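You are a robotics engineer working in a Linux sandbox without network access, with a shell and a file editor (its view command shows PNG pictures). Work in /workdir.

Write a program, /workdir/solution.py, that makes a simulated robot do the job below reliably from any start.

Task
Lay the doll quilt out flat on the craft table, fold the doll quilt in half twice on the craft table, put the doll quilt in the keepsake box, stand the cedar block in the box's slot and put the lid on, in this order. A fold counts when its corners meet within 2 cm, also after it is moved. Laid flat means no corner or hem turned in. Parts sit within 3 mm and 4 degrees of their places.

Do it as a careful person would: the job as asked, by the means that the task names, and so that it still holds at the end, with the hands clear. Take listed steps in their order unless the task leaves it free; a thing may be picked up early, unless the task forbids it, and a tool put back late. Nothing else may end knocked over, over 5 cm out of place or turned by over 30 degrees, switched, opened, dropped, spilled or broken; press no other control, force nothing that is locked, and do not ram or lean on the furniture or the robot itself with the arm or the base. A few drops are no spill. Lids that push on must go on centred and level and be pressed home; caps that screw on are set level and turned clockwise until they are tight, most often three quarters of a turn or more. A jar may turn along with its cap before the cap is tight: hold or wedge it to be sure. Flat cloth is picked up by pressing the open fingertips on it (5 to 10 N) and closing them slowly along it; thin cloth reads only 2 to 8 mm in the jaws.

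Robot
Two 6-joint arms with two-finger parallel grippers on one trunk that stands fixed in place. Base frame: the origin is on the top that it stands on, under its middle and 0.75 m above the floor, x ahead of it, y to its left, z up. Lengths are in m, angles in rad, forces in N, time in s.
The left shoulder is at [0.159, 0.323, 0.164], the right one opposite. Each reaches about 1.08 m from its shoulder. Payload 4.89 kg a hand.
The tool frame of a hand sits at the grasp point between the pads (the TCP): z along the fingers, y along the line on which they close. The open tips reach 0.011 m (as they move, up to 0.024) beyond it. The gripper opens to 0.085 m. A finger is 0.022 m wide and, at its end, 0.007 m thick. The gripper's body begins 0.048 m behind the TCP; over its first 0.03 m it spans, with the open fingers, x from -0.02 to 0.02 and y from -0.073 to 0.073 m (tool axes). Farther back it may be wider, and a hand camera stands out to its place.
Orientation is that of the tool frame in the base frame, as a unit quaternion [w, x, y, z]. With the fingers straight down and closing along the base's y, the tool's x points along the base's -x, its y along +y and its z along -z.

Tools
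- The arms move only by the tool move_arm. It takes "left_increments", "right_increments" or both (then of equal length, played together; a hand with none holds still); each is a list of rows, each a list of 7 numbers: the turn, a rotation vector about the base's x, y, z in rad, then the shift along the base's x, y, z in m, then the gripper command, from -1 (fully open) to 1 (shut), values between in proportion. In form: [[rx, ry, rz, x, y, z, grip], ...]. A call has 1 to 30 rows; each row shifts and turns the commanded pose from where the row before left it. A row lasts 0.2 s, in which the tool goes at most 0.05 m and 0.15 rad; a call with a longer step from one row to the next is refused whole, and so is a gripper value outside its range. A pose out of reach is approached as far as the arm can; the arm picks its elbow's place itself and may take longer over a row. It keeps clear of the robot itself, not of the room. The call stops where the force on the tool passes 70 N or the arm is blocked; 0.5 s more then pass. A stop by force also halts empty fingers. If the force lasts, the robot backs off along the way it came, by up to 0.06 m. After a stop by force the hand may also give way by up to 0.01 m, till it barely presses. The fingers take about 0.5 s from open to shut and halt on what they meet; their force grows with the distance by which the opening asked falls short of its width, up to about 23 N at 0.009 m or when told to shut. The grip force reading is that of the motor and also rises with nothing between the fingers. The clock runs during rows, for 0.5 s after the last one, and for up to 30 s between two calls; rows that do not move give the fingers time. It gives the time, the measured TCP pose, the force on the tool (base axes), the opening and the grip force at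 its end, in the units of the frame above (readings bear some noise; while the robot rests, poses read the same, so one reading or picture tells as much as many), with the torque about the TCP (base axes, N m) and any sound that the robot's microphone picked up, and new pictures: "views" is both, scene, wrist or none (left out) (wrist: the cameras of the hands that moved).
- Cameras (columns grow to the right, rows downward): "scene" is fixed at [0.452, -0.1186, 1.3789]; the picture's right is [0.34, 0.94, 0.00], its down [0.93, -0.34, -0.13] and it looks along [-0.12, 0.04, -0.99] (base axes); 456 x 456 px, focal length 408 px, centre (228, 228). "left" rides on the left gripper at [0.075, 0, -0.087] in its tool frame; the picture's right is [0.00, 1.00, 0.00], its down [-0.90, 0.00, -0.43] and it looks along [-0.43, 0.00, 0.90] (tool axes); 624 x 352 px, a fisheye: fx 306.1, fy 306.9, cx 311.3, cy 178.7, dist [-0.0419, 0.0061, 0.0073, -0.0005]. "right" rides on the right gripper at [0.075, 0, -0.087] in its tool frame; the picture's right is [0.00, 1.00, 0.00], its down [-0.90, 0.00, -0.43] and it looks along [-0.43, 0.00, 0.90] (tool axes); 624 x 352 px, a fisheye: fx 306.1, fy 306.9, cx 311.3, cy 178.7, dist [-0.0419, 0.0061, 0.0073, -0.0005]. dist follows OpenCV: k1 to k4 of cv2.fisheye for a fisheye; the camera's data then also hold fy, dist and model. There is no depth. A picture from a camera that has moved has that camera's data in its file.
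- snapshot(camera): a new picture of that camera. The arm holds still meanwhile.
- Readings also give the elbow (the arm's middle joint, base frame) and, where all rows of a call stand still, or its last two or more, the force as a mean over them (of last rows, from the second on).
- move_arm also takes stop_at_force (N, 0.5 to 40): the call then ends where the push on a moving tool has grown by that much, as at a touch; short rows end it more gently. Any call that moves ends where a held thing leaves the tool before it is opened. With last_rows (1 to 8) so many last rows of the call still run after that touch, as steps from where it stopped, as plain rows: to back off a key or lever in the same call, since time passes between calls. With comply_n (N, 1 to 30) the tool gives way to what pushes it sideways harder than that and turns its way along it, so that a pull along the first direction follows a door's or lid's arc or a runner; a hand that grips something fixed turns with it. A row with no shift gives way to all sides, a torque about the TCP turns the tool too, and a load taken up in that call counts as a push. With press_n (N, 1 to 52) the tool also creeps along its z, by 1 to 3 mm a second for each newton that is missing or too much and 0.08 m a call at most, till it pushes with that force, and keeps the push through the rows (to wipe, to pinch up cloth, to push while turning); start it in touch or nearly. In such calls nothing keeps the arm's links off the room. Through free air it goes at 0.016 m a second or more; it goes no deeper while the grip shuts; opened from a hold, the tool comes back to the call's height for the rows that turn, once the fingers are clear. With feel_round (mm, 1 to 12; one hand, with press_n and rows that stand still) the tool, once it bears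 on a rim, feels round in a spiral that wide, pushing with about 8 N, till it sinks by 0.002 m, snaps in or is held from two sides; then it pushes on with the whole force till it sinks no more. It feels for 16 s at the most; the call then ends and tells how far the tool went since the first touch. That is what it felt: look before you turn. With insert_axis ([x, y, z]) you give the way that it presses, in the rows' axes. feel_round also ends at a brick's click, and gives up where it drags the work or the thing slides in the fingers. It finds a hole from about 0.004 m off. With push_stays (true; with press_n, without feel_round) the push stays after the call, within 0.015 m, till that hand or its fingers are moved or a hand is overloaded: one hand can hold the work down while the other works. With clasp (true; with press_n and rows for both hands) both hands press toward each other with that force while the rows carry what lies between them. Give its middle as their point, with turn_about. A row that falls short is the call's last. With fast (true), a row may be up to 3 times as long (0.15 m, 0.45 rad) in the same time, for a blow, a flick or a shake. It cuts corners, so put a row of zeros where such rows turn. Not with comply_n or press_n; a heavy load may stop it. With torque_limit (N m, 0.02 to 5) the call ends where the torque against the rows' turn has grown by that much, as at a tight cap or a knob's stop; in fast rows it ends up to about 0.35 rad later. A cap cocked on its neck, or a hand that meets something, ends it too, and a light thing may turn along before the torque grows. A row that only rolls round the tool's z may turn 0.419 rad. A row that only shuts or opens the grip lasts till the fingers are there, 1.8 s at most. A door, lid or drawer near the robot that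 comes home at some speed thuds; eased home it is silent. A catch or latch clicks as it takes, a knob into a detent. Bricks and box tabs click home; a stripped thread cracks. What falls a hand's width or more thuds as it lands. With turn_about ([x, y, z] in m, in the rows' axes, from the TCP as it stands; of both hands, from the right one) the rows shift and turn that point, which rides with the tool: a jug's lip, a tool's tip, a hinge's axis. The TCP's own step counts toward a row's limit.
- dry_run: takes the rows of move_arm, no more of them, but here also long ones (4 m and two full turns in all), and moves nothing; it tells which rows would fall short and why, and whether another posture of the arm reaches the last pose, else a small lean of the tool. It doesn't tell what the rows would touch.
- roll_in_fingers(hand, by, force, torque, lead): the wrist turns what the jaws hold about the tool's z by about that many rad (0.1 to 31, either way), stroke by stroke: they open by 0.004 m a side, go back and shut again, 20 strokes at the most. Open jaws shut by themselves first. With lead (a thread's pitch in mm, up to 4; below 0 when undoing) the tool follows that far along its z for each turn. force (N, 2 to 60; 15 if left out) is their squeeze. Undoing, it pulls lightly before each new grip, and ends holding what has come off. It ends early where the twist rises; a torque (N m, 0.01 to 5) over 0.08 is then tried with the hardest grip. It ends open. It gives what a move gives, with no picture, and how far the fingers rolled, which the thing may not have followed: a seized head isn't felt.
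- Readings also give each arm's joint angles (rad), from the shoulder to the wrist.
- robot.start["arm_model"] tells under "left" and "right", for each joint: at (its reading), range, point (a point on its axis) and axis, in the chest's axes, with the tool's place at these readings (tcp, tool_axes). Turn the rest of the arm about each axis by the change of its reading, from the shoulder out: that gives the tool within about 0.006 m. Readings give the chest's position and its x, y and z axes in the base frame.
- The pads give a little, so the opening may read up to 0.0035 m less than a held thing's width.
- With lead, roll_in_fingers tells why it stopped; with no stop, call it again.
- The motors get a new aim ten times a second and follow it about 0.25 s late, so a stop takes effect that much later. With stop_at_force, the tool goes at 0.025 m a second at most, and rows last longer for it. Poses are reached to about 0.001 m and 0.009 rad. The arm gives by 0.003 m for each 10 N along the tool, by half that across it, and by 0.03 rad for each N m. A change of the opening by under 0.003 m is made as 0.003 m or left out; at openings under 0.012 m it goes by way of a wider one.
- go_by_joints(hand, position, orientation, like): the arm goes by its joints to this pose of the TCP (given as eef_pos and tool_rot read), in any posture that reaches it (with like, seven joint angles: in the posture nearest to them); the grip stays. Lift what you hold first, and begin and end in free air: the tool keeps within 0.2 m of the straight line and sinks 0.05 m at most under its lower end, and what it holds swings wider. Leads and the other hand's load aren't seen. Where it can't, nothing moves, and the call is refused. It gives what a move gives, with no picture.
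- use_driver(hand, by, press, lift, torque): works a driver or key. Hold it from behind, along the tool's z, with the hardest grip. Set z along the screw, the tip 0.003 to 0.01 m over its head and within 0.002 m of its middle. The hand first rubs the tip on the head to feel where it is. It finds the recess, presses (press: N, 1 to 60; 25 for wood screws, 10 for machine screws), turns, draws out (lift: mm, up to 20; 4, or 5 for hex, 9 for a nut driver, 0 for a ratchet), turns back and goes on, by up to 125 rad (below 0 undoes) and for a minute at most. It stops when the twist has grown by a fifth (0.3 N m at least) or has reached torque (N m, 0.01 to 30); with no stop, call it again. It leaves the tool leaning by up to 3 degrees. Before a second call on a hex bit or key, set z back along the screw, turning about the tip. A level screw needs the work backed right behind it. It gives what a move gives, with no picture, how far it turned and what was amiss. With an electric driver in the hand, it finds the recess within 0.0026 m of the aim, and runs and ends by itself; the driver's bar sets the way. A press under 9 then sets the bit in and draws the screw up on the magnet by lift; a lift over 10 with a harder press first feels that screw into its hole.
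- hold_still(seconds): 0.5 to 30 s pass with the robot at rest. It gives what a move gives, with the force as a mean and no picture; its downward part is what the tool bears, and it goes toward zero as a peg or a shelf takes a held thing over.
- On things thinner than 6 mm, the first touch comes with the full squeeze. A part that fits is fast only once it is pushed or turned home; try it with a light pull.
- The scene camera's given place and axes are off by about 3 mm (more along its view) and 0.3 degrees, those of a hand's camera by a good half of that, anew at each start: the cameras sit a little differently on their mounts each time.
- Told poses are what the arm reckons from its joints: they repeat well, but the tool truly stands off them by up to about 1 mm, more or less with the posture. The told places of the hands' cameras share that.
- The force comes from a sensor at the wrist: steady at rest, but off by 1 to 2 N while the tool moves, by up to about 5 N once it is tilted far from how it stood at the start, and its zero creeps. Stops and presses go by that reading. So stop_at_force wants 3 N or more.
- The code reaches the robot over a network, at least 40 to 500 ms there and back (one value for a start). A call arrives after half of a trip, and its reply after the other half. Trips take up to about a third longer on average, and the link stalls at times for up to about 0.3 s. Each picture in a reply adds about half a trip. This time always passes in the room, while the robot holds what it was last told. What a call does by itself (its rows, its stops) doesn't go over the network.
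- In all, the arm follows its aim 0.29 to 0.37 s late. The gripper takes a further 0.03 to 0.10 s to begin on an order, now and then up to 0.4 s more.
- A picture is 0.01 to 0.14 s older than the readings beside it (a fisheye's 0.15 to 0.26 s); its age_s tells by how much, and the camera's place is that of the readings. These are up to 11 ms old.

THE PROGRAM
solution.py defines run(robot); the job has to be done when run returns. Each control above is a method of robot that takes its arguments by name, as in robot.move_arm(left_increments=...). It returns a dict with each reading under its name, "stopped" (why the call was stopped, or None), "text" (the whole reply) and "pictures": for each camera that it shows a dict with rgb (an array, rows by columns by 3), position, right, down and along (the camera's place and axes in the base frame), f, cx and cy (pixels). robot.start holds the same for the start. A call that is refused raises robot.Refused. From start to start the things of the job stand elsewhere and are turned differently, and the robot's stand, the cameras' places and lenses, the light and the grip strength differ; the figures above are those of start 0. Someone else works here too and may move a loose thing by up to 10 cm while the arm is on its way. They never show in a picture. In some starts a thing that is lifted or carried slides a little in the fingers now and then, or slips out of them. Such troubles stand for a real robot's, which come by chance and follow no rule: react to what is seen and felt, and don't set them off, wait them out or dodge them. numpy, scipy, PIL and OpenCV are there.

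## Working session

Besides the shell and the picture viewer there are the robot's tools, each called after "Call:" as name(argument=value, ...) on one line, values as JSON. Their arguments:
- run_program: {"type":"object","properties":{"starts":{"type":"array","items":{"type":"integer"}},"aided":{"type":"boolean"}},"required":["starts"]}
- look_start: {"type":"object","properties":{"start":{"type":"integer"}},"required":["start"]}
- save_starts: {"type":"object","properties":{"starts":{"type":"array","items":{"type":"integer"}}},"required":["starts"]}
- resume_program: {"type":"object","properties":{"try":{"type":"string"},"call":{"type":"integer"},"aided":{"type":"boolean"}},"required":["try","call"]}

Start 0 reads:
clock: 0.0
left_eef_pos: [0.426, 0.6023, 0.3514]
left_tool_rot: [0.0, 0.0, 1.0, 0.0]
left_wrist_force: [0.0, 0.0, 0.0]
left_torque: [0.0, 0.0, 0.0]
left_opening: 0.0851
left_gripper_force: 0.0
left_joint angles: [-0.794, -0.25, 0.0, 1.775, 1.525, 1.571, -0.794]
left_elbow: [-0.0092, 0.34, 0.5757]
right_eef_pos: [0.5647, -0.4881, 0.2959]
right_tool_rot: [-0.001, -0.001, 1.0, 0.0]
right_wrist_force: [0.0, 0.0, 0.0]
right_torque: [0.0, 0.0, 0.0]
right_opening: 0.0851
right_gripper_force: 0.0
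right_joint angles: [-0.401, 0.007, 0.0, 1.695, 1.7, 1.571, -0.401]
right_elbow: [0.065, -0.415, 0.589]
chest position: [0.0, -0.0002, 0.164]
chest axes: [[1.0, 0.0004, 0.0], [-0.0004, 1.0, 0.0], [0.0, 0.0, 1.0]]
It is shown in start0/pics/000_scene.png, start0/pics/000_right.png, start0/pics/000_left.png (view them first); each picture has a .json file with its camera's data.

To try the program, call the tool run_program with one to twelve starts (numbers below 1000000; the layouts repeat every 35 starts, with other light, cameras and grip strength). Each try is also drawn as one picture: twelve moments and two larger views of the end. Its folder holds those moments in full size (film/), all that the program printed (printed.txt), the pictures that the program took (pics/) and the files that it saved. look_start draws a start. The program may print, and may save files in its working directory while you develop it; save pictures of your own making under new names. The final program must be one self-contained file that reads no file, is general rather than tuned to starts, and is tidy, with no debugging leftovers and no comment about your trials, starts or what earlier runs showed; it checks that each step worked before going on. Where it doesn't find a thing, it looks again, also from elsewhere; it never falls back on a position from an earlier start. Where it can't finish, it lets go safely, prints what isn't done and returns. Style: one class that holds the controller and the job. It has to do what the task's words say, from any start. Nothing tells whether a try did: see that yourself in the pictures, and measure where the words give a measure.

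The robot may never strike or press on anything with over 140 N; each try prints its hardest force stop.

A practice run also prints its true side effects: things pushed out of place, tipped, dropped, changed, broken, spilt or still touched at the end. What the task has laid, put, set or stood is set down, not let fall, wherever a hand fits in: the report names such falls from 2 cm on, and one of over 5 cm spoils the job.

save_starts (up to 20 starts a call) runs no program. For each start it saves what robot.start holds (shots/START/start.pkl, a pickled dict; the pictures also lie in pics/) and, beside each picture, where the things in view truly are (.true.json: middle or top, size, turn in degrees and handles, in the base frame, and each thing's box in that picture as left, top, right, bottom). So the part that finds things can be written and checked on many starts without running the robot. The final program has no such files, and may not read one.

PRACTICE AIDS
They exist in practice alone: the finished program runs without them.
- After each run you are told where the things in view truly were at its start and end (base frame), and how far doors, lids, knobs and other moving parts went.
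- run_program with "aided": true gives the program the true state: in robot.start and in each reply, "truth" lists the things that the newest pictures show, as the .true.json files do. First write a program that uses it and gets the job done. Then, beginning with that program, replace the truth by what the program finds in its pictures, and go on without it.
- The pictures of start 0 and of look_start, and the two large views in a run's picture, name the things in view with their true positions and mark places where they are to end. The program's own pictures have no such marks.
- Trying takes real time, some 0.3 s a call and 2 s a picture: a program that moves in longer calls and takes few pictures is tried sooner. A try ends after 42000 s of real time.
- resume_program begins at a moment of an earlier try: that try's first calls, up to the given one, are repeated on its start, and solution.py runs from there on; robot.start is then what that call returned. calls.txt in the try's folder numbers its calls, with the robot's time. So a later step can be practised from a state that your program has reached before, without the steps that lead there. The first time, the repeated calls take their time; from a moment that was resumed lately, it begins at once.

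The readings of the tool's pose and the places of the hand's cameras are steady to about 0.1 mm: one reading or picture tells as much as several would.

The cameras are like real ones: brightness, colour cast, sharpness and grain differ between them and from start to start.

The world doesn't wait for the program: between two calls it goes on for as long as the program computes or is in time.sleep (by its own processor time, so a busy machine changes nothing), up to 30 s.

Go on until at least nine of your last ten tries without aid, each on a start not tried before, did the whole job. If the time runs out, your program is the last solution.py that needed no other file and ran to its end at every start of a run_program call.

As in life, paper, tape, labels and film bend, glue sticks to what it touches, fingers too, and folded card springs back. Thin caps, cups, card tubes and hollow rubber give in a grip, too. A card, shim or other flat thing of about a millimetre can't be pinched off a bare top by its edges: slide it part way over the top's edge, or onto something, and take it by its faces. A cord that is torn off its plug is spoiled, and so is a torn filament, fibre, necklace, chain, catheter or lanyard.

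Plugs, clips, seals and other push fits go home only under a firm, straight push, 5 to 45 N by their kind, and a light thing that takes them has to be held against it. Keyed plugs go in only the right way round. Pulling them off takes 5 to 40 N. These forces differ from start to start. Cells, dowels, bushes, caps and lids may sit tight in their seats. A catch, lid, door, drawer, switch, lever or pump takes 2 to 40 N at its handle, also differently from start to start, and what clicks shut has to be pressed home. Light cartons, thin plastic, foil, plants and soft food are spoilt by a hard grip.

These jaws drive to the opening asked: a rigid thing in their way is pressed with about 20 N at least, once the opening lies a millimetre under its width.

```bash
cd /workdir; ls -laR . | head -50; cat start0/pics/*.json; nproc; free -g; python3 -V
```

```text
.:
total 16
drwxr-xr-x  4 agent agent 4096 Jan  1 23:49 .
drwxr-xr-x 22 root  root  4096 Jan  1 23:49 ..
drwxr-xr-x  2 agent agent 4096 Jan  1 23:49 pics
drwxr-xr-x  3 agent agent 4096 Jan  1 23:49 start0

./pics:
total 8
drwxr-xr-x 2 agent agent 4096 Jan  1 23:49 .
drwxr-xr-x 4 agent agent 4096 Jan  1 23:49 ..

./start0:
total 12
drwxr-xr-x 3 agent agent 4096 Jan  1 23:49 .
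drwxr-xr-x 4 agent agent 4096 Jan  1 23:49 ..
drwxr-xr-x 2 agent agent 4096 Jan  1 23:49 pics

./start0/pics:
total 880
drwxr-xr-x 2 agent agent   4096 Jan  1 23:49 .
drwxr-xr-x 3 agent agent   4096 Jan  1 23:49 ..
-rw-r--r-- 1 agent agent    270 Jan  1  1970 000_left.json
-rw-r--r-- 1 agent agent 280780 Jan  1  1970 000_left.png
-rw-r--r-- 1 agent agent    271 Jan  1  1970 000_right.json
-rw-r--r-- 1 agent agent 305903 Jan  1  1970 000_right.png
-rw-r--r-- 1 agent agent    197 Jan  1  1970 000_scene.json
-rw-r--r-- 1 agent agent 288158 Jan  1  1970 000_scene.png
{"position": [0.3508, 0.6019, 0.4391], "right": [-0.0018, 1.0, -0.0], "down": [0.9026, 0.0016, 0.4305], "along": [0.4305, 0.0008, -0.9026], "f": 306.1, "cx": 311.3, "cy": 178.7, "fy": 306.9, "dist": [-0.0419, 0.0061, 0.0073, -0.0005], "model": "fisheye", "age_s": 0.248}{"position": [0.4895, -0.4892, 0.3828], "right": [-0.0031, 1.0, 0.0008], "down": [0.903, 0.0024, 0.4297], "along": [0.4297, 0.0021, -0.903], "f": 306.1, "cx": 311.3, "cy": 178.7, "fy": 306.9, "dist": [-0.0419, 0.0061, 0.0073, -0.0005], "model": "fisheye", "age_s": 0.194}{"position": [0.452, -0.1186, 1.3789], "right": [0.3448, 0.9387, 0.0], "down": [0.9308, -0.3419, -0.1294], "along": [-0.1214, 0.0446, -0.9916], "f": 407.8, "cx": 228.0, "cy": 228.0, "age_s": 0.022}2
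               total        used        free      shared  buff/cache   available
Mem:               3           0           3           0           0           3
Swap:              0           0           0
Python 3.13.15
```

View /workdir/start0/pics/000_scene.png

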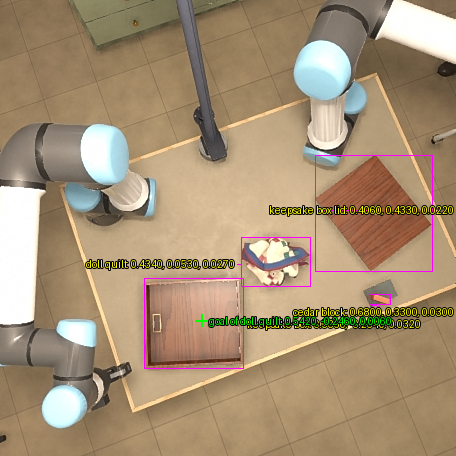

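View /workdir/start0/pics/000_right.png

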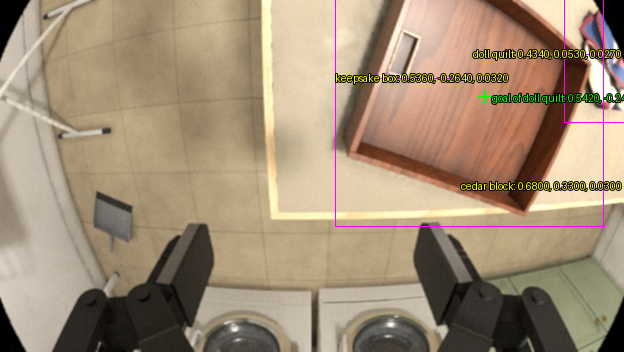

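View /workdir/start0/pics/000_left.png

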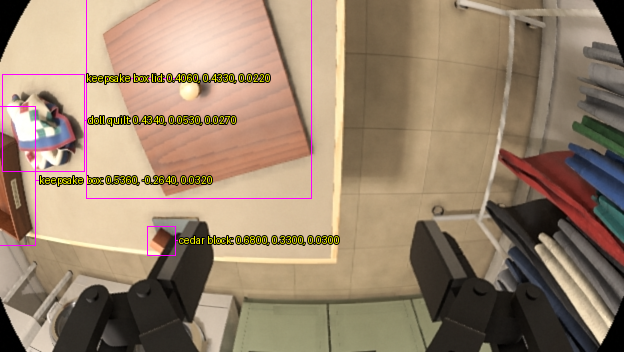

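Call:
save_starts(starts=[0,1,2,3,4,5,6,7,8,9,10,11,12,13,14,15,16,17,18,19])

```text
shots/0: start.pkl, pics/000_scene.true.json, pics/000_right.true.json, pics/000_left.true.json
shots/1: start.pkl, pics/000_scene.true.json, pics/000_right.true.json, pics/000_left.true.json
shots/2: start.pkl, pics/000_scene.true.json, pics/000_right.true.json, pics/000_left.true.json
shots/3: start.pkl, pics/000_scene.true.json, pics/000_right.true.json, pics/000_left.true.json
shots/4: start.pkl, pics/000_scene.true.json, pics/000_right.true.json, pics/000_left.true.json
shots/5: start.pkl, pics/000_scene.true.json, pics/000_right.true.json, pics/000_left.true.json
shots/6: start.pkl, pics/000_scene.true.json, pics/000_right.true.json, pics/000_left.true.json
shots/7: start.pkl, pics/000_scene.true.json, pics/000_right.true.json, pics/000_left.true.json
shots/8: start.pkl, pics/000_scene.true.json, pics/000_right.true.json, pics/000_left.true.json
shots/9: start.pkl, pics/000_scene.true.json, pics/000_right.true.json, pics/000_left.true.json
shots/10: start.pkl, pics/000_scene.true.json, pics/000_right.true.json, pics/000_left.true.json
shots/11: start.pkl, pics/000_scene.true.json, pics/000_right.true.json, pics/000_left.true.json
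shots/12: start.pkl, pics/000_scene.true.json, pics/000_right.true.json, pics/000_left.true.json
shots/13: start.pkl, pics/000_scene.true.json, pics/000_right.true.json, pics/000_left.true.json
shots/14: start.pkl, pics/000_scene.true.json, pics/000_right.true.json, pics/000_left.true.json
shots/15: start.pkl, pics/000_scene.true.json, pics/000_right.true.json, pics/000_left.true.json
shots/16: start.pkl, pics/000_scene.true.json, pics/000_right.true.json, pics/000_left.true.json
shots/17: start.pkl, pics/000_scene.true.json, pics/000_right.true.json, pics/000_left.true.json
shots/18: start.pkl, pics/000_scene.true.json, pics/000_right.true.json, pics/000_left.true.json
shots/19: start.pkl, pics/000_scene.true.json, pics/000_right.true.json, pics/000_left.true.json
```

```bash
cd /workdir; ls; ls shots/0 shots/0/*; cat shots/0/pics/*.true.json; pip list 2>/dev/null
```

```text
pics
shots
start0
shots/0/start.pkl

shots/0:
pics
start.pkl

shots/0/pics:
000_left.json
000_left.png
000_left.true.json
000_right.json
000_right.png
000_right.true.json
000_scene.json
000_scene.png
000_scene.true.json
{"time_s": 0.0, "things": [{"name": "doll quilt", "centre": [0.434, 0.053, 0.027], "corners": [[0.37, 0.082, 0.033], [0.398, -0.046, 0.001], [0.514, 0.002, 0.024], [0.468, 0.172, 0.025]], "top_z": 0.08, "own_corners": [[0.446, 0.027, 0.001], [0.497, 0.159, 0.026], [0.468, 0.172, 0.025], [0.398, -0.046, 0.001]], "lies_open": 0.19, "box": [2, 74, 84, 171]}, {"name": "craft table", "top": [0.34, 0.05, 0.0], "size": [1.19, 0.79], "yaw": 90.0}, {"name": "keepsake box", "top": [0.542, -0.246, 0.006], "size": [0.25, 0.25], "yaw": 162.0}, {"name": "keepsake box", "centre": [0.536, -0.264, 0.032], "size": [0.266, 0.306, 0.064], "yaw": 162.0, "tilt": 0, "foot_top_z": [0.0, 0.064], "box": [-23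, 106, 35, 245]}, {"name": "cedar block", "centre": [0.68, 0.33, 0.03], "size": [0.05, 0.018, 0.044], "yaw": 50.0, "tilt": 0, "foot_top_z": [0.008, 0.052], "box": [147, 226, 175, 255]}, {"name": "keepsake box lid", "centre": [0.406, 0.433, 0.022], "size": [0.266, 0.306, 0.044], "yaw": 106.0, "tilt": 0, "foot_top_z": [0.0, 0.044], "box": [86, -43, 311, 198]}]}{"time_s": 0.0, "things": [{"name": "doll quilt", "centre": [0.434, 0.053, 0.027], "corners": [[0.37, 0.082, 0.033], [0.398, -0.046, 0.001], [0.514, 0.002, 0.024], [0.468, 0.172, 0.025]], "top_z": 0.08, "own_corners": [[0.446, 0.027, 0.001], [0.497, 0.159, 0.026], [0.468, 0.172, 0.025], [0.398, -0.046, 0.001]], "lies_open": 0.19, "box": [564, -9, 645, 122]}, {"name": "craft table", "top": [0.34, 0.05, 0.0], "size": [1.19, 0.79], "yaw": 90.0}, {"name": "keepsake box", "top": [0.542, -0.246, 0.006], "size": [0.25, 0.25], "yaw": 162.0}, {"name": "keepsake box", "centre": [0.536, -0.264, 0.032], "size": [0.266, 0.306, 0.064], "yaw": 162.0, "tilt": 0, "foot_top_z": [0.0, 0.064], "box": [335, -68, 603, 226]}, {"name": "cedar block", "centre": [0.68, 0.33, 0.03], "size": [0.05, 0.018, 0.044], "yaw": 50.0, "tilt": 0, "foot_top_z": [0.008, 0.052], "box": [634, 174, 648, 199]}, {"name": "keepsake box lid", "centre": [0.406, 0.433, 0.022], "size": [0.266, 0.306, 0.044], "yaw": 106.0, "tilt": 0, "foot_top_z": [0.0, 0.044]}]}{"time_s": 0.0, "things": [{"name": "doll quilt", "centre": [0.434, 0.053, 0.027], "corners": [[0.37, 0.082, 0.033], [0.398, -0.046, 0.001], [0.514, 0.002, 0.024], [0.468, 0.172, 0.025]], "top_z": 0.08, "own_corners": [[0.446, 0.027, 0.001], [0.497, 0.159, 0.026], [0.468, 0.172, 0.025], [0.398, -0.046, 0.001]], "lies_open": 0.19, "box": [241, 237, 310, 286]}, {"name": "craft table", "top": [0.34, 0.05, 0.0],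 "size": [1.19, 0.79], "yaw": 90.0}, {"name": "keepsake box", "top": [0.542, -0.246, 0.006], "size": [0.25, 0.25], "yaw": 162.0}, {"name": "keepsake box", "centre": [0.536, -0.264, 0.032], "size": [0.266, 0.306, 0.064], "yaw": 162.0, "tilt": 0, "foot_top_z": [0.0, 0.064], "box": [144, 278, 243, 368]}, {"name": "cedar block", "centre": [0.68, 0.33, 0.03], "size": [0.05, 0.018, 0.044], "yaw": 50.0, "tilt": 0, "foot_top_z": [0.008, 0.052], "box": [369, 294, 390, 304]}, {"name": "keepsake box lid", "centre": [0.406, 0.433, 0.022], "size": [0.266, 0.306, 0.044], "yaw": 106.0, "tilt": 0, "foot_top_z": [0.0, 0.044], "box": [315, 155, 432, 271]}]}
```

Call:
save_starts(starts=[20,21,22,23,24,25,26,27,28,29,30,31,32,33,34,35,36,37,38,39])

```text
shots/20: start.pkl, pics/000_scene.true.json, pics/000_right.true.json, pics/000_left.true.json
shots/21: start.pkl, pics/000_scene.true.json, pics/000_right.true.json, pics/000_left.true.json
shots/22: start.pkl, pics/000_scene.true.json, pics/000_right.true.json, pics/000_left.true.json
shots/23: start.pkl, pics/000_scene.true.json, pics/000_right.true.json, pics/000_left.true.json
shots/24: start.pkl, pics/000_scene.true.json, pics/000_right.true.json, pics/000_left.true.json
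shots/25: start.pkl, pics/000_scene.true.json, pics/000_right.true.json, pics/000_left.true.json
shots/26: start.pkl, pics/000_scene.true.json, pics/000_right.true.json, pics/000_left.true.json
shots/27: start.pkl, pics/000_scene.true.json, pics/000_right.true.json, pics/000_left.true.json
shots/28: start.pkl, pics/000_scene.true.json, pics/000_right.true.json, pics/000_left.true.json
shots/29: start.pkl, pics/000_scene.true.json, pics/000_right.true.json, pics/000_left.true.json
shots/30: start.pkl, pics/000_scene.true.json, pics/000_right.true.json, pics/000_left.true.json
shots/31: start.pkl, pics/000_scene.true.json, pics/000_right.true.json, pics/000_left.true.json
shots/32: start.pkl, pics/000_scene.true.json, pics/000_right.true.json, pics/000_left.true.json
shots/33: start.pkl, pics/000_scene.true.json, pics/000_right.true.json, pics/000_left.true.json
shots/34: start.pkl, pics/000_scene.true.json, pics/000_right.true.json, pics/000_left.true.json
shots/35: start.pkl, pics/000_scene.true.json, pics/000_right.true.json, pics/000_left.true.json
shots/36: start.pkl, pics/000_scene.true.json, pics/000_right.true.json, pics/000_left.true.json
shots/37: start.pkl, pics/000_scene.true.json, pics/000_right.true.json, pics/000_left.true.json
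shots/38: start.pkl, pics/000_scene.true.json, pics/000_right.true.json, pics/000_left.true.json
shots/39: start.pkl, pics/000_scene.true.json, pics/000_right.true.json, pics/000_left.true.json
```

```bash
cd /workdir; mkdir -p dev viz; cat > dev/mont.py <<'E'
import cv2,numpy as np,sys
def mont(ims,cols,scale=1.0,labels=None):
    out=[]
    for i,im in enumerate(ims):
        im=cv2.resize(im,None,fx=scale,fy=scale,interpolation=cv2.INTER_AREA if scale<1 else cv2.INTER_CUBIC)
        if labels: cv2.putText(im,str(labels[i]),(4,16),0,0.5,(0,255,255),1,cv2.LINE_AA)
        out.append(im)
    H=max(i.shape[0] for i in out);W=max(i.shape[1] for i in out)
    rows=(len(out)+cols-1)//cols
    M=np.zeros((rows*H,cols*W,3),np.uint8)
    for i,im in enumerate(out):
        r,c=divmod(i,cols);M[r*H:r*H+im.shape[0],c*W:c*W+im.shape[1]]=im
    return M
E
python3 - <<'E'
import sys;sys.path.insert(0,'dev')
from mont import *
import pickle
s=pickle.load(open('shots/0/start.pkl','rb'))
for k,v in s.items():
    if k!='pictures': print(k,v)
for b in range(3):
    ids=range(b*12,b*12+12)
    cv2.imwrite(f'viz/sc{b}.png',mont([cv2.imread(f'shots/{i}/pics/000_scene.png') for i in ids],4,1,list(ids)))
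E
```

```text
stopped None
text clock: 0.0
left_eef_pos: [0.426, 0.6023, 0.3514]
left_tool_rot: [0.0, 0.0, 1.0, 0.0]
left_wrist_force: [0.0, 0.0, 0.0]
left_torque: [0.0, 0.0, 0.0]
left_opening: 0.0851
left_gripper_force: 0.0
left_joint angles: [-0.794, -0.25, 0.0, 1.775, 1.525, 1.571, -0.794]
left_elbow: [-0.0092, 0.34, 0.5757]
right_eef_pos: [0.5647, -0.4881, 0.2959]
right_tool_rot: [-0.001, -0.001, 1.0, 0.0]
right_wrist_force: [0.0, 0.0, 0.0]
right_torque: [0.0, 0.0, 0.0]
right_opening: 0.0851
right_gripper_force: 0.0
right_joint angles: [-0.401, 0.007, 0.0, 1.695, 1.7, 1.571, -0.401]
right_elbow: [0.065, -0.415, 0.589]
chest position: [0.0, -0.0002, 0.164]
chest axes: [[1.0, 0.0004, 0.0], [-0.0004, 1.0, 0.0], [0.0, 0.0, 1.0]]
clock 0.0
left_eef_pos [0.426, 0.6023, 0.3514]
left_tool_rot [0.0, 0.0, 1.0, 0.0]
left_wrist_force [0.0, 0.0, 0.0]
left_torque [0.0, 0.0, 0.0]
left_opening 0.0851
left_gripper_force 0.0
left_joint angles [-0.794, -0.25, 0.0, 1.775, 1.525, 1.571, -0.794]
left_elbow [-0.0092, 0.34, 0.5757]
right_eef_pos [0.5647, -0.4881, 0.2959]
right_tool_rot [-0.001, -0.001, 1.0, 0.0]
right_wrist_force [0.0, 0.0, 0.0]
right_torque [0.0, 0.0, 0.0]
right_opening 0.0851
right_gripper_force 0.0
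right_joint angles [-0.401, 0.007, 0.0, 1.695, 1.7, 1.571, -0.401]
right_elbow [0.065, -0.415, 0.589]
chest position [0.0, -0.0002, 0.164]
chest axes [[1.0, 0.0004, 0.0], [-0.0004, 1.0, 0.0], [0.0, 0.0, 1.0]]
arm_model {'left': {'at': [-0.79482, -0.24976, 0.0, 1.77535, 1.52507, 1.5708, -0.795], 'range': [[-2.96706, 2.96706], [-1.65806, 1.95477], [0.0, 0.0], [0.03491, 2.86234], [-1.15192, 4.76475], [-2.96706, 2.96706], [-3.05433, 3.05433]], 'point': [[0.06, 0.42, 0.0], [0.1585, 0.3233, 0.0], [0.1585, 0.3233, 0.0], [-0.0086, 0.3401, 0.4118], [0.2657, 0.6196, 0.4296], [0.3563, 0.5307, 0.4296], [0.4264, 0.602, 0.3295]], 'axis': [[0.0, 0.0, -1.0], [-0.7137, 0.7004, 0.0], [0.0, 0.0, 0.0], [-0.7137, 0.7004, 0.0], [0.7137, -0.7004, 0.0], [0.7004, 0.7137, -0.0006], [0.0003, 0.0005, 1.0]], 'slides': [False, False, False, False, False, False, False], 'tcp': [0.4263, 0.6019, 0.1875], 'tool_axes': [[-1.0, 0.0001, 0.0003], [0.0001, 1.0, -0.0005], [-0.0003, -0.0005, -1.0]]}, 'right': {'at': [-0.40073, 0.00628, 0.0, 1.69437, 1.69978, 1.57062, -0.40212], 'range': [[-2.96706, 2.96706], [-1.65806, 1.95477], [0.0, 0.0], [0.03491, 2.86234], [-1.15192, 4.76475], [-2.96706, 2.96706], [-3.05433, 3.05433]], 'point': [[0.06, -0.42, 0.0], [0.1138, -0.2929, 0.0], [0.1138, -0.2929, 0.0], [0.0652, -0.4146, 0.425], [0.4231, -0.5662, 0.3742], [0.4726, -0.4493, 0.3742], [0.5646, -0.4883, 0.2741]], 'axis': [[0.0, 0.0, 1.0], [0.3901, 0.9208, 0.0], [0.0, 0.0, 0.0], [0.3901, 0.9208, 0.0], [-0.3901, -0.9208, 0.0], [-0.9208, 0.3901, 0.0011], [-0.0009, 0.0006, -1.0]], 'slides': [False, False, False, False, False, False, False], 'tcp': [0.5645, -0.4882, 0.1321], 'tool_axes': [[-1.0, -0.0014, 0.0009], [-0.0014, 1.0, 0.0006], [-0.0009, 0.0006, -1.0]]}}
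```

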